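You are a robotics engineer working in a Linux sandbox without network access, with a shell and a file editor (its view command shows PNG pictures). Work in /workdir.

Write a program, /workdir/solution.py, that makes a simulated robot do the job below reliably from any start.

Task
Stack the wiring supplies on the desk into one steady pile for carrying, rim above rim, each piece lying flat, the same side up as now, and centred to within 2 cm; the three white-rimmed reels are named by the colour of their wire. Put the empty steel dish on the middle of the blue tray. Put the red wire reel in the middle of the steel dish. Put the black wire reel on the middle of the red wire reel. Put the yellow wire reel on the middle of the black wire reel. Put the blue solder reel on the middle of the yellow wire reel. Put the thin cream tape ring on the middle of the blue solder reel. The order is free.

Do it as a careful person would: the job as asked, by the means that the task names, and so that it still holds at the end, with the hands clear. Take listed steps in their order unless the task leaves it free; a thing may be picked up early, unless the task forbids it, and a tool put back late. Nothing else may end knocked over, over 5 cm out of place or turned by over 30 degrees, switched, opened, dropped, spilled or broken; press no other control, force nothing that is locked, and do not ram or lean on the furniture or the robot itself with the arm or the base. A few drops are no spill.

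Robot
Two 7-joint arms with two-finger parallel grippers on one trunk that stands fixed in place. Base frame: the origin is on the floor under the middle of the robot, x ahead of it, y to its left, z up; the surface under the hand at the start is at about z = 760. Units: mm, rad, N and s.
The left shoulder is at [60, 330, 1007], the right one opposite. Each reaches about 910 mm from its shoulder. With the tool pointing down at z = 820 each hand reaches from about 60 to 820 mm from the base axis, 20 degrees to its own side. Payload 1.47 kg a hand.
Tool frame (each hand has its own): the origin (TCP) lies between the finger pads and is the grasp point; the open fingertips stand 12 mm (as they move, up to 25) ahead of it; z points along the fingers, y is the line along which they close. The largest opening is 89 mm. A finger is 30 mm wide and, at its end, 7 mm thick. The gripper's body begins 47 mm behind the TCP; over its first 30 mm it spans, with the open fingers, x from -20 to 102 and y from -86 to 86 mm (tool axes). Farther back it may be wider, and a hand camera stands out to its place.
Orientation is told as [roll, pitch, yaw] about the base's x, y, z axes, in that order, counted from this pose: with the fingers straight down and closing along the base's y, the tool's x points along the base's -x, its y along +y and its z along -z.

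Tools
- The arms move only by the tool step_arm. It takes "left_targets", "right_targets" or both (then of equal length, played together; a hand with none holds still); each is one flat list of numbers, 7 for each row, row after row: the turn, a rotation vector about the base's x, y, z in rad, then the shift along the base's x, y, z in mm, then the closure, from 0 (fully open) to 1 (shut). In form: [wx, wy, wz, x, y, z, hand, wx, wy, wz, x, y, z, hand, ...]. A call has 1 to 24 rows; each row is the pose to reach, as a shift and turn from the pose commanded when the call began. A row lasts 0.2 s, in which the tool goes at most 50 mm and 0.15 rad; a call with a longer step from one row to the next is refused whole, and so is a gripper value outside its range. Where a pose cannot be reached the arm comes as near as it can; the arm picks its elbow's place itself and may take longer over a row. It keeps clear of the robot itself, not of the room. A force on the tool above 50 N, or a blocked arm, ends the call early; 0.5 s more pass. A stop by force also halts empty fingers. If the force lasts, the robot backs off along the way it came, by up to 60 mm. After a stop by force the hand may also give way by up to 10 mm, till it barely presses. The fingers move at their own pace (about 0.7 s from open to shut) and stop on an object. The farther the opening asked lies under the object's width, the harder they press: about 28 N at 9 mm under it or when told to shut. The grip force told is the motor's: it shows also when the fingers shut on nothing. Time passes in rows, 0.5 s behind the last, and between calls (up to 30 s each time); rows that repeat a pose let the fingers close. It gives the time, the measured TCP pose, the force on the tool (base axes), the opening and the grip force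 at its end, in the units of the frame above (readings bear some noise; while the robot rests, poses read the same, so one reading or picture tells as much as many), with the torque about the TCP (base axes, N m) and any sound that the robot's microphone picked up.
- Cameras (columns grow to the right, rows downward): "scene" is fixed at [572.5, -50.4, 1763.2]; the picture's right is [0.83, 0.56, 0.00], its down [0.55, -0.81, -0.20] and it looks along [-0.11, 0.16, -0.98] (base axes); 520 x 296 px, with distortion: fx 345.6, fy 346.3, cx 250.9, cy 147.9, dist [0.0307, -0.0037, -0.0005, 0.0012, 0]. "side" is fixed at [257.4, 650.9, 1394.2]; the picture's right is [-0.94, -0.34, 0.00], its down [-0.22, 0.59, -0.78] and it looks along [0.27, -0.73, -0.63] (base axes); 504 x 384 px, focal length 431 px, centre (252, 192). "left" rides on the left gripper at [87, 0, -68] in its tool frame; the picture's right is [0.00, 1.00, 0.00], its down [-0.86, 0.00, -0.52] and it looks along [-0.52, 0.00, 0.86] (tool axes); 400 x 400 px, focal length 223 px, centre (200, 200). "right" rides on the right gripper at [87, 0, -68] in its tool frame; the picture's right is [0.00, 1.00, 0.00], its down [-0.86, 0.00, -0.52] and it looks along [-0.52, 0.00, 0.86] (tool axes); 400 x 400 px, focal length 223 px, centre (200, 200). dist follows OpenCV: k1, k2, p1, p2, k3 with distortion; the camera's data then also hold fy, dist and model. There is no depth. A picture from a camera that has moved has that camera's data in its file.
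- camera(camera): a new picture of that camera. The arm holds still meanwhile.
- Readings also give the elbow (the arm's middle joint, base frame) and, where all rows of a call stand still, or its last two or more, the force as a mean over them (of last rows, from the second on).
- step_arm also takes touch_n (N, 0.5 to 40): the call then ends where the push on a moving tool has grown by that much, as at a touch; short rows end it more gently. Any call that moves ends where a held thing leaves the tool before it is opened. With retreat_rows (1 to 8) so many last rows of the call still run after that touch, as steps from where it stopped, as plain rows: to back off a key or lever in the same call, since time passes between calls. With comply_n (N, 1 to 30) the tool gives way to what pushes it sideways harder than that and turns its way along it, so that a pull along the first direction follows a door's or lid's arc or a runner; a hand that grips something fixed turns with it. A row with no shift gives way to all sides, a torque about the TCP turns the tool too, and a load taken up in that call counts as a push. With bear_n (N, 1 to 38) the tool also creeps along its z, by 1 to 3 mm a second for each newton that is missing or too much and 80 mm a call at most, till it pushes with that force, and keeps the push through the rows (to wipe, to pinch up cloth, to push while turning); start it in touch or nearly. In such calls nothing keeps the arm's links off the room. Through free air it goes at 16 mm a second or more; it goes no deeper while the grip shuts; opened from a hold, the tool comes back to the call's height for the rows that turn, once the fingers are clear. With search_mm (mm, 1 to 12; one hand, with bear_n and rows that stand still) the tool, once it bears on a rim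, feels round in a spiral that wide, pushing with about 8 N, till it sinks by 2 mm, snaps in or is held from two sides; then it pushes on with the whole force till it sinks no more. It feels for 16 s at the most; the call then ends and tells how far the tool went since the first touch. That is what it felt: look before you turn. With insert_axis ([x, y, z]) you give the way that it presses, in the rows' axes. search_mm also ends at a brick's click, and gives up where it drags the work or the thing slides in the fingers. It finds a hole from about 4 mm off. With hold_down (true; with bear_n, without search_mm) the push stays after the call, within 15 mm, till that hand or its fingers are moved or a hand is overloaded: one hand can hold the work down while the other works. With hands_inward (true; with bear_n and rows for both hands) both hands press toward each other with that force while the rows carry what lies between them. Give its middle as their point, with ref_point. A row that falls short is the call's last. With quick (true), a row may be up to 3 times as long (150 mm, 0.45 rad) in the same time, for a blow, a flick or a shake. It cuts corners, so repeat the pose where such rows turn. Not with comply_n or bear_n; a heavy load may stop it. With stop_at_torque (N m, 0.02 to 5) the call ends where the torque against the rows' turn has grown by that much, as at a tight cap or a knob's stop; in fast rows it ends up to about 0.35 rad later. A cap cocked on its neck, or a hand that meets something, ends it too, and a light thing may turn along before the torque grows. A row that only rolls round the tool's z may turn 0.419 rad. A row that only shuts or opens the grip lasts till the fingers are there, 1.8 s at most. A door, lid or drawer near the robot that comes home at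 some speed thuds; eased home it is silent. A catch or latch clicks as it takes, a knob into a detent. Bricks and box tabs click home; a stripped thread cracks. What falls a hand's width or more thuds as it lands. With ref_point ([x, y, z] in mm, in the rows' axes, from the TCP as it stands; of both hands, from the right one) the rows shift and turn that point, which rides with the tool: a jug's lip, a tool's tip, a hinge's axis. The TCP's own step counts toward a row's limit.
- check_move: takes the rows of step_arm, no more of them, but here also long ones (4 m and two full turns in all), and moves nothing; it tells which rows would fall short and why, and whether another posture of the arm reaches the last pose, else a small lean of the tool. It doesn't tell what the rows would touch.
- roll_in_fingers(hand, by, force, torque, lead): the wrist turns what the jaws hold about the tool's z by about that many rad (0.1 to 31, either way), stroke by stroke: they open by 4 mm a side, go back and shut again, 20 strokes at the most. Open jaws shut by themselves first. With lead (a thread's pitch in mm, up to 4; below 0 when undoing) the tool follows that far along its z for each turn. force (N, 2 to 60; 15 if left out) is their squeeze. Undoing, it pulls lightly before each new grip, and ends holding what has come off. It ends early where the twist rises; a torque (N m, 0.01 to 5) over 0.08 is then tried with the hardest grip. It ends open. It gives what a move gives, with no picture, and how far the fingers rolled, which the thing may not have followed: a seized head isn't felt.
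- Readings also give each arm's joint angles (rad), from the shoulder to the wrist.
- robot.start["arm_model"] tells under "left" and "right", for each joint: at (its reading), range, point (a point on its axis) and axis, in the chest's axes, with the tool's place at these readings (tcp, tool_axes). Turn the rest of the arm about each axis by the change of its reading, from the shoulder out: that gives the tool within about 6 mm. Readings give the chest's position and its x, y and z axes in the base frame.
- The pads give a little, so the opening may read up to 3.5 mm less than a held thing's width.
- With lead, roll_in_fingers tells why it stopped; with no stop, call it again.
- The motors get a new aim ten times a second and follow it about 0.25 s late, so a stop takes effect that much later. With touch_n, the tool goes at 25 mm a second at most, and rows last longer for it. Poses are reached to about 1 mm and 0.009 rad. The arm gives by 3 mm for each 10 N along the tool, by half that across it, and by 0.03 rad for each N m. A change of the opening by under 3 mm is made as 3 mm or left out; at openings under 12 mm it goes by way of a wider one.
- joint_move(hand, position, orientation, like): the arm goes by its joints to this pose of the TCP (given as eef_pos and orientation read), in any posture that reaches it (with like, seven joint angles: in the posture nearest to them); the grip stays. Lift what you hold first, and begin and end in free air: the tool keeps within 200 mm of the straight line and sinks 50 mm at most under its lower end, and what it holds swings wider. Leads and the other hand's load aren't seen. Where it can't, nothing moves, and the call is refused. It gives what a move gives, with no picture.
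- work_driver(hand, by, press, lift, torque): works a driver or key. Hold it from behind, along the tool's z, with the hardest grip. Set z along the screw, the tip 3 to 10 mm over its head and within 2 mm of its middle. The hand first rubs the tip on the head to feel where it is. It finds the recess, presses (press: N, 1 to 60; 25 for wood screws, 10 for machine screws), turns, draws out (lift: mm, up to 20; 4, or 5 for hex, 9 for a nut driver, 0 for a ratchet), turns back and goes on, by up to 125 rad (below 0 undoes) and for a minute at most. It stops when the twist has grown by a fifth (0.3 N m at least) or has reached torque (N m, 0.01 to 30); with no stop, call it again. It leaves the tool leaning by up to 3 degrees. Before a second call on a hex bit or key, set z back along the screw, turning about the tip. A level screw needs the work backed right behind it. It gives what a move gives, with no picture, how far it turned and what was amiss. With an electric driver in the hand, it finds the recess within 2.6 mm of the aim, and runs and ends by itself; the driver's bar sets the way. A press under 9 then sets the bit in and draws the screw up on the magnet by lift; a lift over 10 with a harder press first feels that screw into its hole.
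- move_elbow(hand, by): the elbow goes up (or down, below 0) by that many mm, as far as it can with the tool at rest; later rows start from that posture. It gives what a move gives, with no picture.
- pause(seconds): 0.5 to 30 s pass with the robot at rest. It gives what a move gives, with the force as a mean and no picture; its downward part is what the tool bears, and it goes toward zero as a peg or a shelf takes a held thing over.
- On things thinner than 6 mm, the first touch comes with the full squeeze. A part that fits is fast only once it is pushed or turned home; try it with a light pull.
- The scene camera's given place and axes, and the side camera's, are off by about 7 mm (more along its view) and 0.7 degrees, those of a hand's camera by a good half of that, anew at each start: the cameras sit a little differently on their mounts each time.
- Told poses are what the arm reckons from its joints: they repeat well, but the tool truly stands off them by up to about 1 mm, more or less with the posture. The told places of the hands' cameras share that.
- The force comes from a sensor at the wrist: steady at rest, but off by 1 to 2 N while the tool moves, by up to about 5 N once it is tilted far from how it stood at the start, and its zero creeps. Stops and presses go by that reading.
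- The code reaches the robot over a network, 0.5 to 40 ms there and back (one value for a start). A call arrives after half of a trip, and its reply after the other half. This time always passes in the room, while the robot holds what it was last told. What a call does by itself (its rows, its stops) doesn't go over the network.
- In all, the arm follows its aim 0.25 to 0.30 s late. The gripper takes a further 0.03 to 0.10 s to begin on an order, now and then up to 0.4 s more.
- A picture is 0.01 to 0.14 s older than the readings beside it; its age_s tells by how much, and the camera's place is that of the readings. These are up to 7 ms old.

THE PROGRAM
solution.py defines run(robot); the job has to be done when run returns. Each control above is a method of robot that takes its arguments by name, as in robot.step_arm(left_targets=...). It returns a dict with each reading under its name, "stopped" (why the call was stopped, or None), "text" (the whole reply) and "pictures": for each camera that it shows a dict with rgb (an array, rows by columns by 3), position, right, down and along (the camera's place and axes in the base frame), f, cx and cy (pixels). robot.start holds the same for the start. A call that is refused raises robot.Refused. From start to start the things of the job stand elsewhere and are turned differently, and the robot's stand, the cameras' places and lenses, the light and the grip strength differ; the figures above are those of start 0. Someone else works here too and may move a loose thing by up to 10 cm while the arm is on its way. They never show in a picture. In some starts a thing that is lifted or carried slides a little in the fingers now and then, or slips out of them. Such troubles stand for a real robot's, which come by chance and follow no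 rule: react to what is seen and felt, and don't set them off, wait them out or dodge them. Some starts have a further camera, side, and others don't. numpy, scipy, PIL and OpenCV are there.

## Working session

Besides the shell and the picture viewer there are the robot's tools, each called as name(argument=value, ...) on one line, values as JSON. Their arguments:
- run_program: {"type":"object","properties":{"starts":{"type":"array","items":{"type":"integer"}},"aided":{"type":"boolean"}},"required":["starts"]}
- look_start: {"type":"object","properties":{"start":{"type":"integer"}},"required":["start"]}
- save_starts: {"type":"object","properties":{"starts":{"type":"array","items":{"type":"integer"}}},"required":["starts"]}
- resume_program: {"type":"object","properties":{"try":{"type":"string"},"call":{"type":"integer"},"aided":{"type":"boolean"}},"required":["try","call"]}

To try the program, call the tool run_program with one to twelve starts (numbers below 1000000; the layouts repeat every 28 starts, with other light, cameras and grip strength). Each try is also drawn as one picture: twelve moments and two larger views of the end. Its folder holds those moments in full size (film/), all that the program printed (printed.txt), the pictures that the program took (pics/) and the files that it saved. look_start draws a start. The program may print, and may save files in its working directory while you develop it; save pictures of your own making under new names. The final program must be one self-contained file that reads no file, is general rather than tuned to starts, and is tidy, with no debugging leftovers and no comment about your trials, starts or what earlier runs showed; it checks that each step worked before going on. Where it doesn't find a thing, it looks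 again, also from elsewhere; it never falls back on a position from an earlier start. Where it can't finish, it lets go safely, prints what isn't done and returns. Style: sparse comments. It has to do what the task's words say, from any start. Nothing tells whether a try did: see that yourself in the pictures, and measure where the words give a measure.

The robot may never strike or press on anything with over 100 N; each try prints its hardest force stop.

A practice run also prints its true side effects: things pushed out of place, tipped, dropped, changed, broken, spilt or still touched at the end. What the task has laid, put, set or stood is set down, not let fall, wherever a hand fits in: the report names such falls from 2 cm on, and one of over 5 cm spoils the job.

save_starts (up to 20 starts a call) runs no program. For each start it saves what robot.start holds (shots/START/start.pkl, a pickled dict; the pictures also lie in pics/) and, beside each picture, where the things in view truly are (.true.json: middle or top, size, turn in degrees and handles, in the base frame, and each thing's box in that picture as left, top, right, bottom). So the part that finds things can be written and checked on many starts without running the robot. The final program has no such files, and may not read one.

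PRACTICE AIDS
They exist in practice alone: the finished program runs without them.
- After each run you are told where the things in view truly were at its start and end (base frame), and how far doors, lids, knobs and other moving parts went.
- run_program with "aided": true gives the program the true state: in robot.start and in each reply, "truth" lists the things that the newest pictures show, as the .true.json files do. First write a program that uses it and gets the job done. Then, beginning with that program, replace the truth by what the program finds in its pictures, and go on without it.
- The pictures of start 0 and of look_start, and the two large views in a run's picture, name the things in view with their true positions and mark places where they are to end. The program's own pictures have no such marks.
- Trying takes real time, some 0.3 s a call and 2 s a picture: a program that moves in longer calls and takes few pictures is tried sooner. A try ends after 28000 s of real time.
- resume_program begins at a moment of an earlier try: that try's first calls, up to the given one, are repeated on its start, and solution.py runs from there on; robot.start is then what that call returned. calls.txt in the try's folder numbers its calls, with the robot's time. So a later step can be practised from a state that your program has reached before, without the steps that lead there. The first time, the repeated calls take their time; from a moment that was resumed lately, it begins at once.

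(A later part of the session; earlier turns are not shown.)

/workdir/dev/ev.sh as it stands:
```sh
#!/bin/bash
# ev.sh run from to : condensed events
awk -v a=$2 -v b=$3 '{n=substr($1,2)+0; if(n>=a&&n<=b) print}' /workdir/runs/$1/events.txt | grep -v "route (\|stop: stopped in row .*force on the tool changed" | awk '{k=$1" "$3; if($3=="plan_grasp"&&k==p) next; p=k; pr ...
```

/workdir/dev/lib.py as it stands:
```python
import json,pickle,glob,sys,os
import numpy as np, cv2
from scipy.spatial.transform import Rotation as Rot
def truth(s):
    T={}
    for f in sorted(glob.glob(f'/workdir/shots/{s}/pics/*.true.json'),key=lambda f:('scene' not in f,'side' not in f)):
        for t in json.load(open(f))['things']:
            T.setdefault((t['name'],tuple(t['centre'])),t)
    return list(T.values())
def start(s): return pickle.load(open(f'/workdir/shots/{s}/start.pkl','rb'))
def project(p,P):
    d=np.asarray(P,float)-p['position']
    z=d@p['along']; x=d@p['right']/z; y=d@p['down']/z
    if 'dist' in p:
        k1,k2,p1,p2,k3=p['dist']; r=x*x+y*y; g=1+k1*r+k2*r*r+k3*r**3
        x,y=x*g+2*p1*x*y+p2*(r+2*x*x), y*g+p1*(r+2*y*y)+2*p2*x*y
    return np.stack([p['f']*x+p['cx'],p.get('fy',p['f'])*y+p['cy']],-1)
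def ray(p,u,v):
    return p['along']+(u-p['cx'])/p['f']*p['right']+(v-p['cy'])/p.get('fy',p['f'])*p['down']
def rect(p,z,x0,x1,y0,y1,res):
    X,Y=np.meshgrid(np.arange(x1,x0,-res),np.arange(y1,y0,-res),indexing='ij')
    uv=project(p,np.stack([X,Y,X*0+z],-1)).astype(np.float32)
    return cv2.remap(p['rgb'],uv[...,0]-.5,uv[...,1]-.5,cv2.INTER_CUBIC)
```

run_program(starts=[70,71,75,78,79,80,82,83])

```text
start 70: the program ran to its end; ended at 368 s after 188 calls; force stops 0; side effects: none; picture: runs/016_start70/film.png
truly, at the start (base frame, mm): steel dish middle [448.0, 176.0, 776.0], turned 79.0 degrees; parts tray middle [324.0, -233.0, 770.0], turned 12.0 degrees; wire reel middle [606.0, -31.0, 776.0], turned 109.0 degrees; wire reel middle [466.0, -262.0, 776.0], turned -49.0 degrees; wire reel middle [687.0, -218.0, 776.0], turned 127.0 degrees; solder reel middle [343.0, -66.0, 773.0], turned 96.0 degrees; tape roll middle [492.0, 31.0, 762.0], turned -38.0 degrees; microfibre cloth middle [447.0, -468.0, 761.0], its own corners [[548.0, -548.0, 761.0], [529.0, -372.0, 761.0], [352.0, -390.0, 761.0], [371.0, -566.0, 761.0]], 100% lying open; charging lead middle [517.0, 231.0, 762.0]; screen wipe middle [649.0, -466.0, 761.0], its own corners [[675.0, -467.0, 763.0], [666.0, -447.0, 763.0], [624.0, -466.0, 761.0], [633.0, -486.0, 761.0]], 100% lying open; screen wipe middle [625.0, 100.0, 763.0], its own corners [[649.0, 84.0, 762.0], [646.0, 119.0, 762.0], [601.0, 116.0, 767.0], [605.0, 81.0, 771.0]], 100% lying open; screen wipe middle [628.0, 79.0, 762.0], its own corners [[668.0, 73.0, 760.0], [620.0, 118.0, 761.0], [590.0, 84.0, 771.0], [636.0, 39.0, 762.0]], 100% lying open; charging lead plug middle [598.0, 186.0, 763.0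], turned -82.0 degrees; screen wipe middle [651.0, 71.0, 761.0], its own corners [[689.0, 58.0, 761.0], [678.0, 101.0, 760.0], [614.0, 84.0, 765.0], [625.0, 41.0, 763.0]], 100% lying open; lens film card middle [621.0, 280.0, 761.0], turned 75.0 degrees; lens protector pack middle [718.0, 204.0, 807.0], turned 105.0 degrees
truly, at the end (base frame, mm): steel dish middle [324.0, -231.0, 780.0], turned 132.0 degrees; parts tray middle [324.0, -233.0, 770.0], turned 12.0 degrees; wire reel middle [324.0, -231.0, 784.0], turned 90.0 degrees; wire reel middle [324.0, -231.0, 816.0], turned -45.0 degrees; wire reel middle [328.0, -233.0, 848.0], turned 135.0 degrees; solder reel middle [328.0, -234.0, 877.0], turned 75.0 degrees; tape roll middle [327.0, -233.0, 892.0], turned -88.0 degrees; video signal meter middle [540.0, 520.0, 992.0], turned 85.0 degrees; channel dial middle [565.0, 536.0, 985.0], turned to 0.0 degrees (shut 0.0, open 180.0); charging lead middle [517.0, 231.0, 762.0]; microfibre cloth middle [447.0, -468.0, 761.0], its own corners [[548.0, -548.0, 761.0], [529.0, -372.0, 761.0], [352.0, -390.0, 761.0], [371.0, -566.0, 761.0]], 100% lying open
truly, parts that move: channel dial turns from 0 (shut) to 180 (open) degrees: 0 at the start, 0 to 0 on the way, 0 at the end; flight stack case lid turns from 0 (shut) to 170 (open) degrees: -0 at the start, -0 to -0 on the way, -0 at the end; first drone motor bell turns from 0 (shut) to 360 (open) degrees: -0 at the start, -0 to -0 on the way, -0 at the end; second drone motor bell turns from 0 (shut) to 360 (open) degrees: 0 at the start, 0 to 0 on the way, 0 at the end
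[188 t368] The pile is complete.
calls 188 pics 57 cpu 38 wall 337

start 71: the program ran to its end; ended at 380 s after 202 calls; force stops 0; side effects: none; picture: runs/016_start71/film.png
truly, at the start (base frame, mm): steel dish middle [448.0, 225.0, 776.0], turned 92.0 degrees; parts tray middle [329.0, -157.0, 770.0], turned -55.0 degrees; wire reel middle [551.0, -33.0, 776.0], turned -50.0 degrees; wire reel middle [471.0, -157.0, 776.0], turned -103.0 degrees; wire reel middle [560.0, -130.0, 776.0], turned 90.0 degrees; solder reel middle [301.0, -6.0, 773.0], turned -143.0 degrees; tape roll middle [782.0, 87.0, 762.0], turned -1.0 degrees; charging lead middle [467.0, 281.0, 762.0]; charging lead plug middle [548.0, 236.0, 763.0], turned -82.0 degrees; screen wipe middle [575.0, 150.0, 763.0], its own corners [[599.0, 133.0, 762.0], [596.0, 169.0, 762.0], [551.0, 166.0, 767.0], [555.0, 131.0, 771.0]], 100% lying open; screen wipe middle [578.0, 128.0, 762.0], its own corners [[618.0, 123.0, 760.0], [570.0, 168.0, 761.0], [540.0, 134.0, 771.0], [586.0, 89.0, 762.0]], 100% lying open; screen wipe middle [599.0, -417.0, 761.0], its own corners [[624.0, -417.0, 763.0], [616.0, -397.0, 763.0], [574.0, -416.0, 761.0], [583.0, -436.0, 761.0]], 100% lying open; microfibre cloth middle [397.0, -418.0, 761.0], its own corners [[498.0, -498.0, 761.0], [479.0, -322.0, 761.0], [302.0, -340.0, 761.0], [321.0, -516.0, 761.0]], 100% lying open; screen wipe middle [601.0, 121.0, 761.0], its own corners [[639.0, 108.0, 761.0], [628.0, 150.0, 760.0], [564.0, 133.0, 765.0], [575.0, 91.0, 763.0]], 100% lying open; lens film card middle [571.0, 329.0, 761.0], turned 75.0 degrees; lens protector pack middle [668.0, 254.0, 807.0], turned 105.0 degrees
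truly, at the end (base frame, mm): steel dish middle [330.0, -156.0, 780.0], turned 71.0 degrees; parts tray middle [329.0, -157.0, 770.0], turned -55.0 degrees; wire reel middle [330.0, -156.0, 784.0], turned -46.0 degrees; wire reel middle [330.0, -155.0, 816.0], turned -103.0 degrees; wire reel middle [331.0, -154.0, 848.0], turned 112.0 degrees; solder reel middle [331.0, -154.0, 877.0], turned -158.0 degrees; tape roll middle [330.0, -153.0, 892.0], turned -29.0 degrees; microfibre cloth middle [397.0, -418.0, 761.0], its own corners [[498.0, -498.0, 761.0], [479.0, -322.0, 761.0], [302.0, -340.0, 761.0], [321.0, -516.0, 761.0]], 100% lying open; charging lead middle [467.0, 281.0, 762.0]; video signal meter middle [490.0, 570.0, 992.0], turned 85.0 degrees; channel dial middle [515.0, 586.0, 985.0], turned to 0.0 degrees (shut 0.0, open 180.0); charging lead plug middle [548.0, 236.0, 763.0], turned -82.0 degrees; screen protector sleeve middle [556.0, 374.0, 763.0], turned 85.0 degrees; lens film card middle [571.0, 329.0, 761.0], turned 75.0 degrees; screen protector sleeve middle [577.0, 378.0, 765.0], turned 84.0 degrees; charging lead plug middle [557.0, 135.0, 763.0], turned -80.0 degrees
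truly, parts that move: channel dial turns from 0 (shut) to 180 (open) degrees: 0 at the start, 0 to 0 on the way, 0 at the end; flight stack case lid turns from 0 (shut) to 170 (open) degrees: -0 at the start, -0 to -0 on the way, -0 at the end; first drone motor bell turns from 0 (shut) to 360 (open) degrees: -0 at the start, -0 to -0 on the way, -0 at the end; second drone motor bell turns from 0 (shut) to 360 (open) degrees: 0 at the start, 0 to 0 on the way, 0 at the end
[92 t201] Setback: the red wire reel slipped out of the fingers
[202 t380] The pile is complete.
calls 202 pics 62 cpu 42 wall 371

start 75: the program ran to its end; ended at 354 s after 185 calls; force stops 0; side effects: none; picture: runs/016_start75/film.png
truly, at the start (base frame, mm): steel dish middle [398.0, 252.0, 776.0], turned 7.0 degrees; parts tray middle [430.0, 3.0, 770.0], turned -167.0 degrees; wire reel middle [563.0, -23.0, 776.0], turned 24.0 degrees; wire reel middle [425.0, -244.0, 776.0], turned 116.0 degrees; wire reel middle [589.0, -160.0, 776.0], turned -106.0 degrees; solder reel middle [323.0, -112.0, 773.0], turned 104.0 degrees; tape roll middle [754.0, 24.0, 762.0], turned -15.0 degrees; charging lead middle [467.0, 281.0, 762.0]; screen wipe middle [575.0, 150.0, 763.0], its own corners [[599.0, 134.0, 762.0], [596.0, 169.0, 762.0], [551.0, 166.0, 767.0], [555.0, 131.0, 771.0]], 100% lying open; screen wipe middle [578.0, 129.0, 762.0], its own corners [[618.0, 123.0, 760.0], [570.0, 168.0, 761.0], [540.0, 134.0, 771.0], [586.0, 89.0, 762.0]], 100% lying open; microfibre cloth middle [397.0, -418.0, 761.0], its own corners [[498.0, -498.0, 761.0], [479.0, -322.0, 761.0], [302.0, -340.0, 761.0], [321.0, -516.0, 761.0]], 100% lying open; charging lead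 plug middle [548.0, 236.0, 763.0], turned -82.0 degrees; screen wipe middle [601.0, 121.0, 761.0], its own corners [[639.0, 108.0, 761.0], [628.0, 151.0, 760.0], [564.0, 134.0, 765.0], [575.0, 91.0, 763.0]], 100% lying open; screen wipe middle [599.0, -416.0, 761.0], its own corners [[625.0, -417.0, 763.0], [616.0, -397.0, 763.0], [574.0, -416.0, 761.0], [583.0, -436.0, 761.0]], 100% lying open; lens protector pack middle [668.0, 254.0, 807.0], turned 105.0 degrees; suction cup middle [672.0, 127.0, 770.0], turned 90.0 degrees
truly, at the end (base frame, mm): steel dish middle [431.0, 4.0, 780.0], turned 48.0 degrees; parts tray middle [430.0, 3.0, 770.0], turned -167.0 degrees; wire reel middle [431.0, 3.0, 784.0], turned 45.0 degrees; wire reel middle [432.0, 3.0, 816.0], turned 146.0 degrees; wire reel middle [431.0, 3.0, 848.0], turned -86.0 degrees; solder reel middle [432.0, 3.0, 877.0], turned 104.0 degrees; tape roll middle [431.0, 2.0, 892.0], turned -25.0 degrees; microfibre cloth middle [397.0, -418.0, 761.0], its own corners [[498.0, -498.0, 761.0], [479.0, -322.0, 761.0], [302.0, -340.0, 761.0], [321.0, -516.0, 761.0]], 100% lying open; charging lead middle [467.0, 281.0, 762.0]; video signal meter middle [490.0, 570.0, 992.0], turned 85.0 degrees; channel dial middle [515.0, 586.0, 985.0], turned to 0.0 degrees (shut 0.0, open 180.0); charging lead plug middle [548.0, 236.0, 763.0], turned -82.0 degrees; screen protector sleeve middle [556.0, 375.0, 763.0], turned 85.0 degrees; lens film card middle [571.0, 330.0, 761.0], turned 75.0 degrees; screen protector sleeve middle [577.0, 378.0, 765.0], turned 84.0 degrees
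truly, parts that move: channel dial turns from 0 (shut) to 180 (open) degrees: 0 at the start, 0 to 0 on the way, 0 at the end; flight stack case lid turns from 0 (shut) to 170 (open) degrees: -0 at the start, -0 to -0 on the way, -0 at the end; first drone motor bell turns from 0 (shut) to 360 (open) degrees: -0 at the start, -0 to -0 on the way, -0 at the end; second drone motor bell turns from 0 (shut) to 360 (open) degrees: 0 at the start, 0 to 0 on the way, 0 at the end
[185 t354] The pile is complete.
calls 185 pics 57 cpu 38 wall 341

start 78: the program ran to its end; ended at 1743 s after 664 calls; force stops 15, the hardest at 66 N; side effects: radio power was changed; picture: runs/016_start78/film.png
truly, at the start (base frame, mm): steel dish middle [388.0, 195.0, 776.0], turned 31.0 degrees; parts tray middle [429.0, -42.0, 770.0], turned 106.0 degrees; wire reel middle [547.0, 43.0, 776.0], turned 111.0 degrees; wire reel middle [419.0, -180.0, 776.0], turned 142.0 degrees; wire reel middle [628.0, -101.0, 776.0], turned -5.0 degrees; solder reel middle [286.0, -15.0, 773.0], turned -153.0 degrees; tape roll middle [458.0, 104.0, 762.0], turned -141.0 degrees; charging lead middle [467.0, 281.0, 762.0]; charging lead plug middle [548.0, 236.0, 763.0], turned -82.0 degrees; screen wipe middle [575.0, 150.0, 763.0], its own corners [[599.0, 133.0, 762.0], [596.0, 169.0, 762.0], [551.0, 166.0, 767.0], [555.0, 131.0, 771.0]], 100% lying open; screen wipe middle [578.0, 128.0, 762.0], its own corners [[618.0, 123.0, 760.0], [570.0, 168.0, 761.0], [540.0, 134.0, 771.0], [586.0, 89.0, 762.0]], 100% lying open; lens protector pack middle [668.0, 254.0, 807.0], turned 105.0 degrees; lens film card middle [571.0, 329.0, 761.0], turned 75.0 degrees; screen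 wipe middle [601.0, 121.0, 761.0], its own corners [[639.0, 108.0, 761.0], [628.0, 150.0, 760.0], [564.0, 133.0, 765.0], [575.0, 91.0, 763.0]], 100% lying open; screen protector sleeve middle [556.0, 374.0, 763.0], turned 85.0 degrees; microfibre cloth middle [397.0, -418.0, 761.0], its own corners [[498.0, -498.0, 761.0], [479.0, -322.0, 761.0], [302.0, -340.0, 761.0], [321.0, -516.0, 761.0]], 100% lying open
truly, at the end (base frame, mm): steel dish middle [431.0, -40.0, 780.0], turned 0.0 degrees; parts tray middle [429.0, -42.0, 770.0], turned 106.0 degrees; wire reel middle [432.0, -40.0, 784.0], turned 91.0 degrees; wire reel middle [432.0, -40.0, 816.0], turned -171.0 degrees; wire reel middle [432.0, -40.0, 848.0], turned 9.0 degrees; solder reel middle [280.0, -20.0, 773.0], turned -155.0 degrees; tape roll middle [287.0, -20.0, 788.0], turned -169.0 degrees; microfibre cloth middle [397.0, -418.0, 761.0], its own corners [[498.0, -498.0, 761.0], [479.0, -322.0, 761.0], [302.0, -340.0, 761.0], [321.0, -516.0, 761.0]], 100% lying open; charging lead middle [467.0, 281.0, 762.0]; charging lead plug middle [548.0, 236.0, 763.0], turned -82.0 degrees; screen protector sleeve middle [556.0, 374.0, 763.0], turned 85.0 degrees; lens film card middle [571.0, 329.0, 761.0], turned 75.0 degrees; screen protector sleeve middle [577.0, 378.0, 765.0], turned 84.0 degrees
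truly, parts that move: flight stack case lid turns from 0 (shut) to 170 (open) degrees: -0 at the start, -0 to -0 on the way, -0 at the end; first drone motor bell turns from 0 (shut) to 360 (open) degrees: -0 at the start, -0 to -0 on the way, -0 at the end; second drone motor bell turns from 0 (shut) to 360 (open) degrees: 0 at the start, 0 to 0 on the way, 0 at the end
t1429] Setback: the left hand didn't arrive (stopped in row 10 (left hand): the force on the tool passed its limit at 59 N (the readings are from after the stop); th
[650 t1454] Setback: the left hand didn't arrive (stopped in row 9 (left hand): the force on the tool passed its limit at 61 N (the readings are from after the stop); the
[651 t1478] Setback: the left hand didn't arrive (stopped in row 9 (left hand): the force on the tool passed its limit at 64 N (the readings are from after the stop); the
[652 t1502] Setback: the left hand didn't arrive (stopped in row 9 (left hand): the force on the tool passed its limit at 64 N (the readings are from after the stop); the
[653 t1526] Setback: the left hand didn't arrive (stopped in row 9 (left hand): the force on the tool passed its limit at 60 N (the readings are from after the stop); the
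[654 t1550] Setback: the left hand didn't arrive (stopped in row 9 (left hand): the force on the tool passed its limit at 61 N (the readings are from after the stop); the
[655 t1574] Setback: the left hand didn't arrive (stopped in row 9 (left hand): the force on the tool passed its limit at 59 N (the readings are from after the stop); the
[656 t1597] Setback: the left hand didn't arrive (stopped in row 9 (left hand): the force on the tool passed its limit at 60 N (the readings are from after the stop); the
[657 t1621] Setback: the left hand didn't arrive (stopped in row 9 (left hand): the force on the tool passed its limit at 62 N (the readings are from after the stop); the
[658 t1644] Setback: the left hand didn't arrive (stopped in row 9 (left hand): the force on the tool passed its limit at 62 N (the readings are from after the stop); the
[659 t1667] Setback: the left hand didn't arrive (stopped in row 9 (left hand): the force on the tool passed its limit at 65 N (the readings are from after the stop); the
[660 t1690] Setback: the left hand didn't arrive (stopped in row 9 (left hand): the force on the tool passed its limit at 64 N (the readings are from after the stop); the
[661 t1713] Setback: the left hand didn't arrive (stopped in row 9 (left hand): the force on the tool passed its limit at 60 N (the readings are from after the stop); the
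[662 t1736] Setback: the left hand didn't arrive (stopped in row 9 (left hand): the force on the tool passed its limit at 59 N (the readings are from after the stop); the
[664 t1743] Not done: not on the pile are the blue solder reel, tape ring
calls 664 pics 256 cpu 537 wall 1605

start 79: the program ran to its end; ended at 435 s after 224 calls; force stops 0; side effects: none; picture: runs/016_start79/film.png
truly, at the start (base frame, mm): steel dish middle [386.0, 153.0, 776.0], turned 31.0 degrees; parts tray middle [293.0, -177.0, 770.0], turned -99.0 degrees; wire reel middle [561.0, 27.0, 776.0], turned 26.0 degrees; wire reel middle [412.0, -180.0, 776.0], turned 36.0 degrees; wire reel middle [595.0, -114.0, 776.0], turned -108.0 degrees; solder reel middle [260.0, -5.0, 773.0], turned -132.0 degrees; tape roll middle [759.0, 35.0, 762.0], turned -149.0 degrees; charging lead middle [467.0, 281.0, 762.0]; screen wipe middle [575.0, 150.0, 763.0], its own corners [[599.0, 134.0, 762.0], [596.0, 169.0, 762.0], [551.0, 166.0, 767.0], [555.0, 131.0, 771.0]], 100% lying open; charging lead plug middle [548.0, 236.0, 763.0], turned -82.0 degrees; screen wipe middle [578.0, 129.0, 762.0], its own corners [[618.0, 123.0, 760.0], [570.0, 168.0, 761.0], [540.0, 134.0, 771.0], [586.0, 89.0, 762.0]], 100% lying open; screen wipe middle [601.0, 121.0, 761.0], its own corners [[639.0, 108.0, 761.0], [628.0, 151.0, 760.0], [564.0, 134.0, 765.0], [575.0, 91.0, 763.0]], 100% lying open; microfibre cloth middle [397.0, -418.0, 761.0], its own corners [[498.0, -498.0, 761.0], [479.0, -322.0, 761.0], [302.0, -340.0, 761.0], [321.0, -516.0, 761.0]], 100% lying open; lens protector pack middle [668.0, 254.0, 807.0], turned 105.0 degrees; lens film card middle [571.0, 330.0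, 761.0], turned 75.0 degrees; camera glass sleeve middle [683.0, 283.0, 804.0], turned 94.0 degrees
truly, at the end (base frame, mm): steel dish middle [294.0, -178.0, 780.0], turned -10.0 degrees; parts tray middle [293.0, -177.0, 770.0], turned -99.0 degrees; wire reel middle [295.0, -178.0, 784.0], turned -8.0 degrees; wire reel middle [296.0, -179.0, 816.0], turned 48.0 degrees; wire reel middle [299.0, -179.0, 848.0], turned -95.0 degrees; solder reel middle [300.0, -179.0, 877.0], turned -161.0 degrees; tape roll middle [297.0, -178.0, 892.0], turned 153.0 degrees; microfibre cloth middle [397.0, -418.0, 761.0], its own corners [[498.0, -498.0, 761.0], [479.0, -322.0, 761.0], [302.0, -340.0, 761.0], [321.0, -516.0, 761.0]], 100% lying open; charging lead middle [467.0, 281.0, 762.0]; video signal meter middle [490.0, 570.0, 992.0], turned 85.0 degrees; channel dial middle [515.0, 586.0, 985.0], turned to 0.0 degrees (shut 0.0, open 180.0); charging lead plug middle [548.0, 236.0, 763.0], turned -82.0 degrees; screen protector sleeve middle [556.0, 375.0, 763.0], turned 85.0 degrees; lens film card middle [571.0, 330.0, 761.0], turned 75.0 degrees; screen protector sleeve middle [577.0, 378.0, 765.0], turned 84.0 degrees; charging lead plug middle [556.0, 135.0, 763.0], turned -80.0 degrees
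truly, parts that move: channel dial turns from 0 (shut) to 180 (open) degrees: 0 at the start, 0 to 0 on the way, 0 at the end; flight stack case lid turns from 0 (shut) to 170 (open) degrees: -0 at the start, -0 to -0 on the way, -0 at the end; first drone motor bell turns from 0 (shut) to 360 (open) degrees: -0 at the start, -0 to -0 on the way, -0 at the end; second drone motor bell turns from 0 (shut) to 360 (open) degrees: 0 at the start, 0 to 0 on the way, 0 at the end
[90 t191] Setback: the red wire reel slipped out of the fingers
[150 t303] Setback: the yellow wire reel slipped out of the fingers
[224 t435] The pile is complete.
calls 224 pics 67 cpu 44 wall 403

start 80: the program ran to its end; ended at 345 s after 183 calls; force stops 0; side effects: none; picture: runs/016_start80/film.png
truly, at the start (base frame, mm): steel dish middle [299.0, 219.0, 776.0], turned -10.0 degrees; parts tray middle [435.0, 35.0, 770.0], turned 13.0 degrees; wire reel middle [592.0, 30.0, 776.0], turned 35.0 degrees; wire reel middle [445.0, -196.0, 776.0], turned -58.0 degrees; wire reel middle [637.0, -75.0, 776.0], turned -147.0 degrees; solder reel middle [310.0, -49.0, 773.0], turned -1.0 degrees; tape roll middle [426.0, 157.0, 762.0], turned 23.0 degrees; charging lead middle [467.0, 331.0, 762.0]; charging lead plug middle [548.0, 286.0, 763.0], turned -82.0 degrees; screen wipe middle [575.0, 200.0, 763.0], its own corners [[599.0, 183.0, 762.0], [596.0, 219.0, 762.0], [551.0, 216.0, 767.0], [555.0, 181.0, 771.0]], 100% lying open; screen wipe middle [578.0, 178.0, 762.0], its own corners [[618.0, 173.0, 760.0], [570.0, 218.0, 761.0], [540.0, 184.0, 771.0], [586.0, 139.0, 762.0]], 100% lying open; screen wipe middle [601.0, 171.0, 761.0], its own corners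 [[639.0, 158.0, 761.0], [628.0, 200.0, 760.0], [564.0, 183.0, 765.0], [575.0, 141.0, 763.0]], 100% lying open; lens protector pack middle [668.0, 304.0, 807.0], turned 105.0 degrees; lens film card middle [571.0, 379.0, 761.0], turned 75.0 degrees; camera glass sleeve middle [684.0, 333.0, 804.0], turned 94.0 degrees; screen protector sleeve middle [556.0, 424.0, 763.0], turned 85.0 degrees
truly, at the end (base frame, mm): steel dish middle [435.0, 34.0, 780.0], turned 41.0 degrees; parts tray middle [435.0, 35.0, 770.0], turned 13.0 degrees; wire reel middle [435.0, 34.0, 784.0], turned 35.0 degrees; wire reel middle [436.0, 34.0, 816.0], turned -38.0 degrees; wire reel middle [437.0, 33.0, 848.0], turned -127.0 degrees; solder reel middle [437.0, 34.0, 877.0], turned -12.0 degrees; tape roll middle [435.0, 34.0, 892.0], turned -26.0 degrees; microfibre cloth middle [397.0, -368.0, 761.0], its own corners [[498.0, -448.0, 761.0], [479.0, -272.0, 761.0], [302.0, -290.0, 761.0], [321.0, -466.0, 761.0]], 100% lying open; charging lead middle [467.0, 331.0, 762.0]; charging lead plug middle [548.0, 286.0, 763.0], turned -82.0 degrees; lens film card middle [571.0, 379.0, 761.0], turned 75.0 degrees; screen protector sleeve middle [556.0, 424.0, 763.0], turned 85.0 degrees; screen wipe middle [575.0, 200.0, 763.0], its own corners [[599.0, 183.0, 762.0], [596.0, 219.0, 762.0], [551.0, 216.0, 767.0], [555.0, 181.0, 771.0]], 100% lying open
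truly, parts that move: flight stack case lid turns from 0 (shut) to 170 (open) degrees: -0 at the start, -0 to -0 on the way, -0 at the end; first drone motor bell turns from 0 (shut) to 360 (open) degrees: -0 at the start, -0 to -0 on the way, -0 at the end; second drone motor bell turns from 0 (shut) to 360 (open) degrees: 0 at the start, 0 to 0 on the way, 0 at the end
[183 t345] The pile is complete.
calls 183 pics 57 cpu 37 wall 336

start 82: the program ran to its end; ended at 363 s after 189 calls; force stops 0; side effects: none; picture: runs/016_start82/film.png
truly, at the start (base frame, mm): steel dish middle [417.0, 136.0, 776.0], turned -126.0 degrees; parts tray middle [440.0, -20.0, 770.0], turned 90.0 degrees; wire reel middle [560.0, -6.0, 776.0], turned -130.0 degrees; wire reel middle [393.0, -185.0, 776.0], turned 72.0 degrees; wire reel middle [598.0, -138.0, 776.0], turned -4.0 degrees; solder reel middle [318.0, -38.0, 773.0], turned 91.0 degrees; tape roll middle [727.0, 103.0, 762.0], turned 22.0 degrees; microfibre cloth middle [397.0, -418.0, 761.0], its own corners [[498.0, -498.0, 761.0], [479.0, -322.0, 761.0], [302.0, -340.0, 761.0], [321.0, -516.0, 761.0]], 100% lying open; screen wipe middle [575.0, 150.0, 763.0], its own corners [[599.0, 134.0, 762.0], [596.0, 169.0, 762.0], [551.0, 166.0, 767.0], [555.0, 131.0, 771.0]], 100% lying open; screen wipe middle [578.0, 129.0, 762.0], its own corners [[618.0, 123.0, 760.0], [570.0, 168.0, 761.0], [540.0, 134.0, 771.0], [586.0, 89.0, 762.0]], 100% lying open; screen wipe middle [599.0, -416.0, 761.0], its own corners [[625.0, -417.0, 763.0], [616.0, -397.0, 763.0], [574.0, -416.0, 761.0], [583.0, -436.0, 761.0]], 100% lying open; screen wipe middle [601.0, 121.0, 761.0], its own corners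 [[639.0, 108.0, 761.0], [628.0, 151.0, 760.0], [564.0, 134.0, 765.0], [575.0, 91.0, 763.0]], 100% lying open; charging lead plug middle [548.0, 236.0, 763.0], turned -82.0 degrees; charging lead middle [467.0, 281.0, 762.0]; lens protector pack middle [668.0, 254.0, 807.0], turned 105.0 degrees; suction cup middle [672.0, 127.0, 770.0], turned 90.0 degrees
truly, at the end (base frame, mm): steel dish middle [441.0, -17.0, 780.0], turned -137.0 degrees; parts tray middle [440.0, -20.0, 770.0], turned 90.0 degrees; wire reel middle [441.0, -17.0, 784.0], turned -109.0 degrees; wire reel middle [441.0, -17.0, 816.0], turned 92.0 degrees; wire reel middle [441.0, -16.0, 848.0], turned 16.0 degrees; solder reel middle [441.0, -16.0, 877.0], turned 81.0 degrees; tape roll middle [439.0, -16.0, 892.0], turned -18.0 degrees; microfibre cloth middle [397.0, -418.0, 761.0], its own corners [[498.0, -498.0, 761.0], [479.0, -322.0, 761.0], [302.0, -340.0, 761.0], [321.0, -516.0, 761.0]], 100% lying open; charging lead middle [467.0, 281.0, 762.0]; video signal meter middle [490.0, 570.0, 992.0], turned 85.0 degrees; charging lead plug middle [548.0, 236.0, 763.0], turned -82.0 degrees; screen protector sleeve middle [556.0, 375.0, 763.0], turned 85.0 degrees; lens film card middle [571.0, 330.0, 761.0], turned 75.0 degrees; screen protector sleeve middle [577.0, 378.0, 765.0], turned 84.0 degrees; charging lead plug middle [556.0, 135.0, 763.0], turned -80.0 degrees
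truly, parts that move: flight stack case lid turns from 0 (shut) to 170 (open) degrees: -0 at the start, -0 to -0 on the way, -0 at the end; first drone motor bell turns from 0 (shut) to 360 (open) degrees: -0 at the start, -0 to -0 on the way, -0 at the end; second drone motor bell turns from 0 (shut) to 360 (open) degrees: 0 at the start, 0 to 0 on the way, 0 at the end
[189 t363] The pile is complete.
calls 189 pics 57 cpu 39 wall 352

start 83: the program ran to its end; ended at 504 s after 294 calls; force stops 0; side effects: none; picture: runs/016_start83/film.png
truly, at the start (base frame, mm): steel dish middle [279.0, 173.0, 776.0], turned -167.0 degrees; parts tray middle [440.0, -70.0, 770.0], turned 90.0 degrees; wire reel middle [570.0, -50.0, 776.0], turned 90.0 degrees; wire reel middle [455.0, -203.0, 776.0], turned 7.0 degrees; wire reel middle [637.0, -165.0, 776.0], turned 114.0 degrees; solder reel middle [337.0, -78.0, 773.0], turned -120.0 degrees; tape roll middle [448.0, 28.0, 762.0], turned -98.0 degrees; screen wipe middle [575.0, 100.0, 763.0], its own corners [[599.0, 84.0, 762.0], [596.0, 119.0, 762.0], [551.0, 116.0, 767.0], [555.0, 81.0, 771.0]], 100% lying open; screen wipe middle [578.0, 79.0, 762.0], its own corners [[618.0, 73.0, 760.0], [570.0, 118.0, 761.0], [540.0, 84.0, 771.0], [586.0, 39.0, 762.0]], 100% lying open; charging lead plug middle [548.0, 186.0, 763.0], turned -82.0 degrees; charging lead middle [467.0, 231.0, 762.0]; screen wipe middle [601.0, 71.0, 761.0], its own corners [[639.0, 58.0, 761.0], [628.0, 101.0, 760.0], [564.0, 84.0, 765.0], [575.0, 41.0, 763.0]], 100% lying open; lens protector pack middle [668.0, 204.0, 807.0], turned 105.0 degrees; suction cup middle [672.0, 77.0, 770.0], turned 90.0 degrees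; lens film card middle [571.0, 280.0, 761.0], turned 75.0 degrees; phone charger middle [684.0, 142.0, 770.0], turned 88.0 degrees
truly, at the end (base frame, mm): steel dish middle [434.0, -68.0, 780.0], turned -178.0 degrees; parts tray middle [435.0, -69.0, 770.0], turned 90.0 degrees; wire reel middle [436.0, -68.0, 784.0], turned 105.0 degrees; wire reel middle [436.0, -67.0, 816.0], turned 36.0 degrees; wire reel middle [435.0, -67.0, 848.0], turned 124.0 degrees; solder reel middle [436.0, -68.0, 877.0], turned -139.0 degrees; tape roll middle [435.0, -67.0, 892.0], turned -28.0 degrees; video signal meter middle [490.0, 520.0, 992.0], turned 85.0 degrees; channel dial middle [515.0, 536.0, 985.0], turned to 0.0 degrees (shut 0.0, open 180.0); charging lead middle [467.0, 231.0, 762.0]; microfibre cloth middle [397.0, -468.0, 761.0], its own corners [[498.0, -548.0, 761.0], [479.0, -372.0, 761.0], [302.0, -390.0, 761.0], [321.0, -566.0, 761.0]], 100% lying open; screen protector sleeve middle [556.0, 325.0, 763.0], turned 85.0 degrees; charging lead plug middle [548.0, 186.0, 763.0], turned -82.0 degrees; lens film card middle [571.0, 280.0, 761.0], turned 75.0 degrees; screen protector sleeve middle [577.0, 328.0, 765.0], turned 84.0 degrees
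truly, parts that move: channel dial turns from 0 (shut) to 180 (open) degrees: 0 at the start, 0 to 0 on the way, 0 at the end; flight stack case lid turns from 0 (shut) to 170 (open) degrees: -0 at the start, -0 to -0 on the way, -0 at the end; first drone motor bell turns from 0 (shut) to 360 (open) degrees: -0 at the start, -0 to -0 on the way, -0 at the end; second drone motor bell turns from 0 (shut) to 360 (open) degrees: 0 at the start, 0 to 0 on the way, 0 at the end
[77 t169] Setback: the steel dish didn't come to rest where it should
[88 t185] Setback: the steel dish didn't come to rest where it should
[101 t204] Setback: the steel dish doesn't lie flat on the middle of the blue tray
[121 t240] Setback: the red wire reel didn't come to rest where it should
[132 t257] Setback: the red wire reel didn't come to rest where it should
[143 t274] Setback: the red wire reel didn't come to rest where it should
[154 t290] Setback: the red wire reel didn't come to rest where it should
[165 t307] Setback: the red wire reel didn't come to rest where it should
[176 t324] Setback: the red wire reel didn't come to rest where it should
[267 t462] Setback: the blue solder reel doesn't lie flat on the middle of the yellow wire reel
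[294 t504] The pile is complete.
calls 294 pics 104 cpu 49 wall 506
```

```bash
cd /workdir; cut -c1-190 runs/016_start78/printed.txt | head -30; dev/ev.sh 016_start78 145 260 220
```

```text
[153 t296] Setback: the tape ring slipped out of the fingers
[182 t406] Setback: there is no room to take the tape ring
[246 t557] Setback: the tape ring is not where it was
[255 t583] Setback: there is no room to take the tape ring
[318 t723] Setback: the tape ring is not where it was
[382 t843] Setback: the tape ring is not where it was
[446 t963] Setback: the tape ring is not where it was
[457 t998] Setback: there is no room to take the tape ring
[520 t1140] Setback: the tape ring is not where it was
[585 t1263] Setback: the tape ring is not where it was
[648 t1405] Setback: the left hand didn't arrive (stopped in row 20 (left hand): the force on the tool passed its limit at 66 N (the readings are from after the stop); th
[649 t1429] Setback: the left hand didn't arrive (stopped in row 10 (left hand): the force on the tool passed its limit at 59 N (the readings are from after the stop); th
[650 t1454] Setback: the left hand didn't arrive (stopped in row 9 (left hand): the force on the tool passed its limit at 61 N (the readings are from after the stop); the
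[651 t1478] Setback: the left hand didn't arrive (stopped in row 9 (left hand): the force on the tool passed its limit at 64 N (the readings are from after the stop); the
[652 t1502] Setback: the left hand didn't arrive (stopped in row 9 (left hand): the force on the tool passed its limit at 64 N (the readings are from after the stop); the
[653 t1526] Setback: the left hand didn't arrive (stopped in row 9 (left hand): the force on the tool passed its limit at 60 N (the readings are from after the stop); the
[654 t1550] Setback: the left hand didn't arrive (stopped in row 9 (left hand): the force on the tool passed its limit at 61 N (the readings are from after the stop); the
[655 t1574] Setback: the left hand didn't arrive (stopped in row 9 (left hand): the force on the tool passed its limit at 59 N (the readings are from after the stop); the
[656 t1597] Setback: the left hand didn't arrive (stopped in row 9 (left hand): the force on the tool passed its limit at 60 N (the readings are from after the stop); the
[657 t1621] Setback: the left hand didn't arrive (stopped in row 9 (left hand): the force on the tool passed its limit at 62 N (the readings are from after the stop); the
[658 t1644] Setback: the left hand didn't arrive (stopped in row 9 (left hand): the force on the tool passed its limit at 62 N (the readings are from after the stop); the
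[659 t1667] Setback: the left hand didn't arrive (stopped in row 9 (left hand): the force on the tool passed its limit at 65 N (the readings are from after the stop); the
[660 t1690] Setback: the left hand didn't arrive (stopped in row 9 (left hand): the force on the tool passed its limit at 64 N (the readings are from after the stop); the
[661 t1713] Setback: the left hand didn't arrive (stopped in row 9 (left hand): the force on the tool passed its limit at 60 N (the readings are from after the stop); the
[662 t1736] Setback: the left hand didn't arrive (stopped in row 9 (left hand): the force on the tool passed its limit at 59 N (the readings are from after the stop); the
[664 t1743] Not done: not on the pile are the blue solder reel, tape ring
calls 664 pics 256 cpu 537 wall 1605
[145 t286] feel (True, 'goal', [460.5, 105.5, 778.2, 20, -0, 0], 'short', [0, 0.1, 5.3])
[148 t290] pick ('tape ring', [(32, [460.6, 105.1, 793.9, 20.2, -0.1, 0.6])])
[148 t290] plan_setting [286.5, -15.7, 811.7, 0, -0.1, 0]
[149 t290] measure_load ([0, 0, 20.7], 'tilt', 0)
[149 t290] plan_lookout ([42.4, 42.4, 0], 'hazard', 0)
[151 t294] measure_load ([0, 0, 20.7], 'tilt', 0.7)
[152 t295]    stop: stopped in row 4 (left hand): the held thing left the tool; the commanded pose is now the measured one
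[153 t296] Setback: the tape ring slipped out of the fingers
[158 t309] recount (5, [428.7, -42.2, 780], [428.7, -42.2, 864])
[164 t324] recognise ('tape ring', 2, None)
[167 t336] recognise ('tape ring', 2, None)
[167 t336] recognise ('tape ring', 2, None)
[167 t336] recognise ('tape ring', 1, None)
[167 t336] recognise ('tape ring', 1, None)
[167 t336] recognise ('tape ring', 1, ([306.9, 6.6, 765], 0, 90.3, 100))
[167 t336] plan_grasp ('tape ring', 'left', [311.5, 12, 786, 50, 2, 0], 3.3) cpu1.3
[172 t380] feel (True, 'goal', [315.4, 12.4, 792.3, 70, -40, 20], 'short', [3.5, 2.6, 5.3])
[173 t383] draw_out True cpu20.0
[173 t383] pick ('tape ring', []) cpu28.9
[179 t394] recognise ('tape ring', 2, None)
[182 t406] recognise ('tape ring', 2, None)
[182 t406] recognise ('tape ring', 2, None)
[182 t406] recognise ('tape ring', 1, None)
[182 t406] recognise ('tape ring', 1, ([296.5, -37.9, 765], 0, 68.1, 100))
[182 t406] plan_grasp ('tape ring', 'right', [296.5, -37.9, 785.5, 0, -0, 0], 1.1) cpu1.3
[182 t406] draw_out False cpu18.7
[182 t406] Setback: there is no room to take the tape ring
[186 t435] recognise ('tape ring', 2, None)
[189 t446] recognise ('tape ring', 2, None)
[189 t446] recognise ('tape ring', 2, None)
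[189 t446] recognise ('tape ring', 1, None)
[189 t446] recognise ('tape ring', 1, None)
[189 t446] recognise ('tape ring', 1, None)
[241 t540] plan_grasp ('tape ring', 'right', [232.4, -21.4, 786, 0, -2, 0], 13.7) cpu1.0
[246 t557] recognise ('tape ring', 1, None)
[246 t557] Setback: the tape ring is not where it was
[252 t572] recognise ('tape ring', 2, None)
[255 t583] recognise ('tape ring', 2, None)
[255 t583] recognise ('tape ring', 2, None)
[255 t583] recognise ('tape ring', 1, None)
[255 t583] recognise ('tape ring', 1, ([302.4, -35.9, 765], 0, 79.2, 100))
[255 t583] plan_grasp ('tape ring', 'right', [302.4, -35.9, 785.5, -40, -0, 0], 1.8) cpu1.1
[255 t583] draw_out False cpu14.1
[255 t583] Setback: there is no room to take the tape ring
[259 t606] recognise ('tape ring', 2, None)
```

View /workdir/runs/016_start78/film.png

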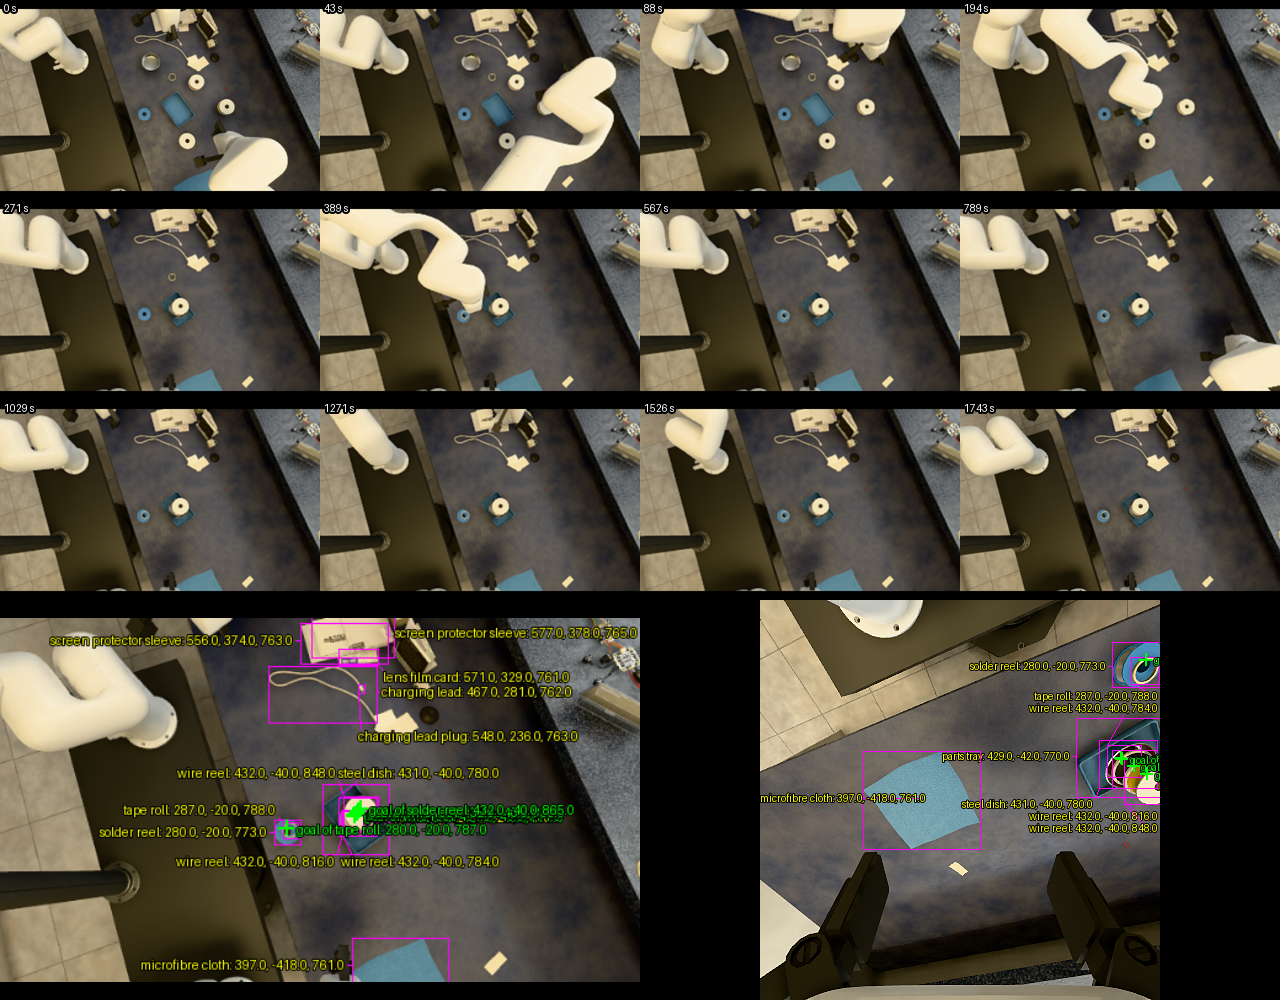

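```bash
cd /workdir; dev/ev.sh 016_start78 585 652 260 | tail -22; grep -n "route" runs/016_start78/events.txt | tail -24 | cut -c1-200 | head -12; cat dev/c1.py; cat dev/rp.py
```

```text
[591 t1274] recognise ('tape ring', 2, None)
[593 t1279] recognise ('tape ring', 2, None)
[593 t1279] recognise ('tape ring', 2, None)
[593 t1279] recognise ('tape ring', 1, None)
[593 t1279] recognise ('tape ring', 1, None)
[593 t1279] recognise ('tape ring', 1, None)
[646 t1375] plan_grasp ('tape ring', 'left', [774.2, 319.7, 787.8, 50, 10, -0], 1.2) cpu1.0
[648 t1405]    stop: stopped in row 20 (left hand): the force on the tool passed its limit at 66 N (the readings are from after the stop); the commanded pose is now the me
[648 t1405] Setback: the left hand didn't arrive (stopped in row 20 (left hand): the force on the tool passed its limit at 66 N (the readings are from after the stop); the commanded pose is now the measured one)
[648 t1405] plan_grasp ('tape ring', 'left', [774.2, 319.7, 787.8, 50, 10, -0], 1.2)
[649 t1429]    stop: stopped in row 10 (left hand): the force on the tool passed its limit at 59 N (the readings are from after the stop); the commanded pose is now the me
[649 t1429] Setback: the left hand didn't arrive (stopped in row 10 (left hand): the force on the tool passed its limit at 59 N (the readings are from after the stop); the commanded pose is now the measured one)
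[649 t1429] plan_grasp ('tape ring', 'left', [774.2, 319.7, 787.8, 50, 10, -0], 1.2) cpu1.0
[650 t1454]    stop: stopped in row 9 (left hand): the force on the tool passed its limit at 61 N (the readings are from after the stop); the commanded pose is now the mea
[650 t1454] Setback: the left hand didn't arrive (stopped in row 9 (left hand): the force on the tool passed its limit at 61 N (the readings are from after the stop); the commanded pose is now the measured one)
[650 t1454] plan_grasp ('tape ring', 'left', [774.2, 319.7, 787.8, 50, 10, -0], 1.2) cpu1.1
[651 t1478]    stop: stopped in row 9 (left hand): the force on the tool passed its limit at 64 N (the readings are from after the stop); the commanded pose is now the mea
[651 t1478] Setback: the left hand didn't arrive (stopped in row 9 (left hand): the force on the tool passed its limit at 64 N (the readings are from after the stop); the commanded pose is now the measured one)
[651 t1478] plan_grasp ('tape ring', 'left', [774.2, 319.7, 787.8, 50, 10, -0], 1.2) cpu1.0
[652 t1502]    stop: stopped in row 9 (left hand): the force on the tool passed its limit at 64 N (the readings are from after the stop); the commanded pose is now the mea
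[652 t1502] Setback: the left hand didn't arrive (stopped in row 9 (left hand): the force on the tool passed its limit at 64 N (the readings are from after the stop); the commanded pose is now the measured one)
[652 t1502] plan_grasp ('tape ring', 'left', [774.2, 319.7, 787.8, 50, 10, -0], 1.2) cpu1.0
405:[629 t1349] route ('left', [[520, -100, 940], [560, 0, 940], [560, 0, 940, 180, 0, 0]]) cpu0.0
406:[631 t1354] route ('left', [[560, 0, 985], [635, -10, 985], [635, -10, 985, 12, 12, 0]]) cpu0.0
407:[634 t1362] route ('left', [[635, -10, 985], [690, 38, 985], [690, 38, 985, 12, 12, 0]]) cpu0.0
408:[636 t1364] route ('left', [[689, 38, 985], [635, 86, 985], [635, 86, 985, 12, 12, 0]]) cpu0.0
409:[638 t1366] route ('left', [[635, 86, 986], [690, 134, 986], [690, 134, 985, 12, 12, 0]]) cpu0.0
410:[640 t1368] route ('left', [[690, 135, 985], [635, 182, 985], [635, 182, 985, 12, 12, 0]]) cpu0.0
411:[642 t1370] route ('left', [[635, 182, 985], [690, 230, 985], [690, 230, 985, 12, 12, 0]]) cpu0.1
412:[644 t1373] route ('left', [[690, 230, 985], [635, 278, 985], [635, 278, 985, 12, 12, 0]]) cpu0.1
416:[647 t1400] route ('left', [[635, 278, 1010], [769, 507, 1010], [769, 507, 796, 58, -22, -40]]) cpu0.4
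422:[648 t1405] route ('left', [[771, 508, 1001], [769, 507, 1001], [769, 507, 796, 58, -22, -40]]) cpu0.0
428:[649 t1429] route ('left', [[772, 497, 991], [769, 507, 991], [769, 507, 796, 58, -22, -40]]) cpu0.0
434:[650 t1454] route ('left', [[769, 506, 988], [769, 507, 988], [769, 507, 796, 58, -22, -40]]) cpu0.0
from rp import *
st,L,V=runlog(sys.argv[1]); a,b=map(int,sys.argv[2].split('-'))
for i in range(a,b+1):
    n,k,x=L[i]
    h='left' if 'left_targets' in k or k.get('camera')=='left' else 'right'
    rows=len(k.get(h+'_targets',[]))//7
    print(i,n,h,rows,k.get('touch_n',''),'t',x.get('clock'),x.get(h+'_eef_pos'),'w',x.get(h+'_width'),'F',x.get(h+'_contact_force'),'T',x.get(h+'_torque'),'g',x.get(h+'_grip_force'),(x.get('stopped') or '')[:70])
    if len(sys.argv)>3: print('    ',x['text'][:int(sys.argv[3])].replace('\n',' | '))
import sys,time
from lib import *
exec(''.join(open(f'/workdir/dev/p{i}.py').read() for i in range(1,6)))
np.set_printoptions(suppress=True,precision=1,linewidth=200)
class End(Exception): pass
def runlog(run): return pickle.load(open(glob.glob(f'/workdir/runs/{run}*/log.pkl')[0],'rb'))
class Replay:
    Refused=KeyError
    def __init__(s,run,upto=10**9): s.start,s.log,s.views=runlog(run); s.i=0; s.upto=upto
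    def __getattr__(s,n):
        def f(**k):
            if s.i>=min(s.upto,len(s.log)) or s.log[s.i][0]!=n: raise End(s.i)
            s.i+=1; return s.log[s.i-1][2]
        return f
def replay(run,upto=10**9,steps=10**9):
    r=Replay(run,upto); j=Job(r)
    try:
        for _ in range(steps):
            try:
                if j.step(): break
            except Setback as e:
                print(r.i,e)
                if isinstance(e,Slip): j.last_seen[e.piece],j.pile_in_doubt=e.place,True
    except End as e: print('end',e)
    return j,r
def views(run,mounts=None):
    st,L,V=runlog(run); out={}
    for i,tag,h,pose,w in V[:110]:
        v=View(L[i][2]['pictures'][h],pose,w,mounts and mounts[h]); v.tag=tag; v.hand=h; out[i]=v
    return out
def calibrated(run):
    V=views(run); T=[[v for v in list(V.values())[:2*len(STATIONS+SWEEP)] if v.hand==h] for h in('right','left')]
    M=dict(zip(('right','left'),solve_mounts(T)))
    for v in V.values(): v.calibrate(M[v.hand])
    return V
def plot(solid,flat,F,sc=1.):
    im=np.zeros((int(800*sc),int(1000*sc),3),np.uint8)
    def put(Q,col):
        i=((1000-Q[:,0])*sc).astype(int); j=((500-Q[:,1])*sc).astype(int); m=(i>=0)&(i<im.shape[0]-3)&(j>=0)&(j<im.shape[1]-3)
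        for a in range(int(3*sc)):
            for b in range(int(3*sc)): im[i[m]+a,j[m]+b]=col[m]
    put(flat,np.full((len(flat),3),110))
    Q=solid[np.argsort(solid[:,2])]
    if len(Q): put(Q,cv2.applyColorMap(np.clip((Q[:,2:]-740)/220*255,0,255).astype(np.uint8),cv2.COLORMAP_JET)[:,0])
    for s in F: cv2.circle(im,(int((500-s.top[1])*sc),int((1000-s.top[0])*sc)),int(s.piece.radius*sc),(255,255,255))
    return im
def montage(V,ids,cols=4,sc=1.,out='o.png'):
    ims=[]
    for i in ids:
        im=cv2.resize(V[i].rgb.clip(0,255).astype(np.uint8),None,fx=sc,fy=sc,interpolation=cv2.INTER_AREA if sc<1 else cv2.INTER_CUBIC); cv2.putText(im,f'{i} {V[i].tag}',(3,14),0,.5,(255,255,0)); ims.append(im)
    while len(ims)%cols: ims.append(ims[0]*0)
    cv2.imwrite(out,np.vstack([np.hstack(ims[i:i+cols]) for i in range(0,len(ims),cols)])[:,:,::-1])
if __name__=='__main__':
    V=views(sys.argv[1]); a,b=map(int,sys.argv[2].split('-')); montage(V,[i for i in V if a<=i<=b],int(sys.argv[3]),float(sys.argv[4]))
```

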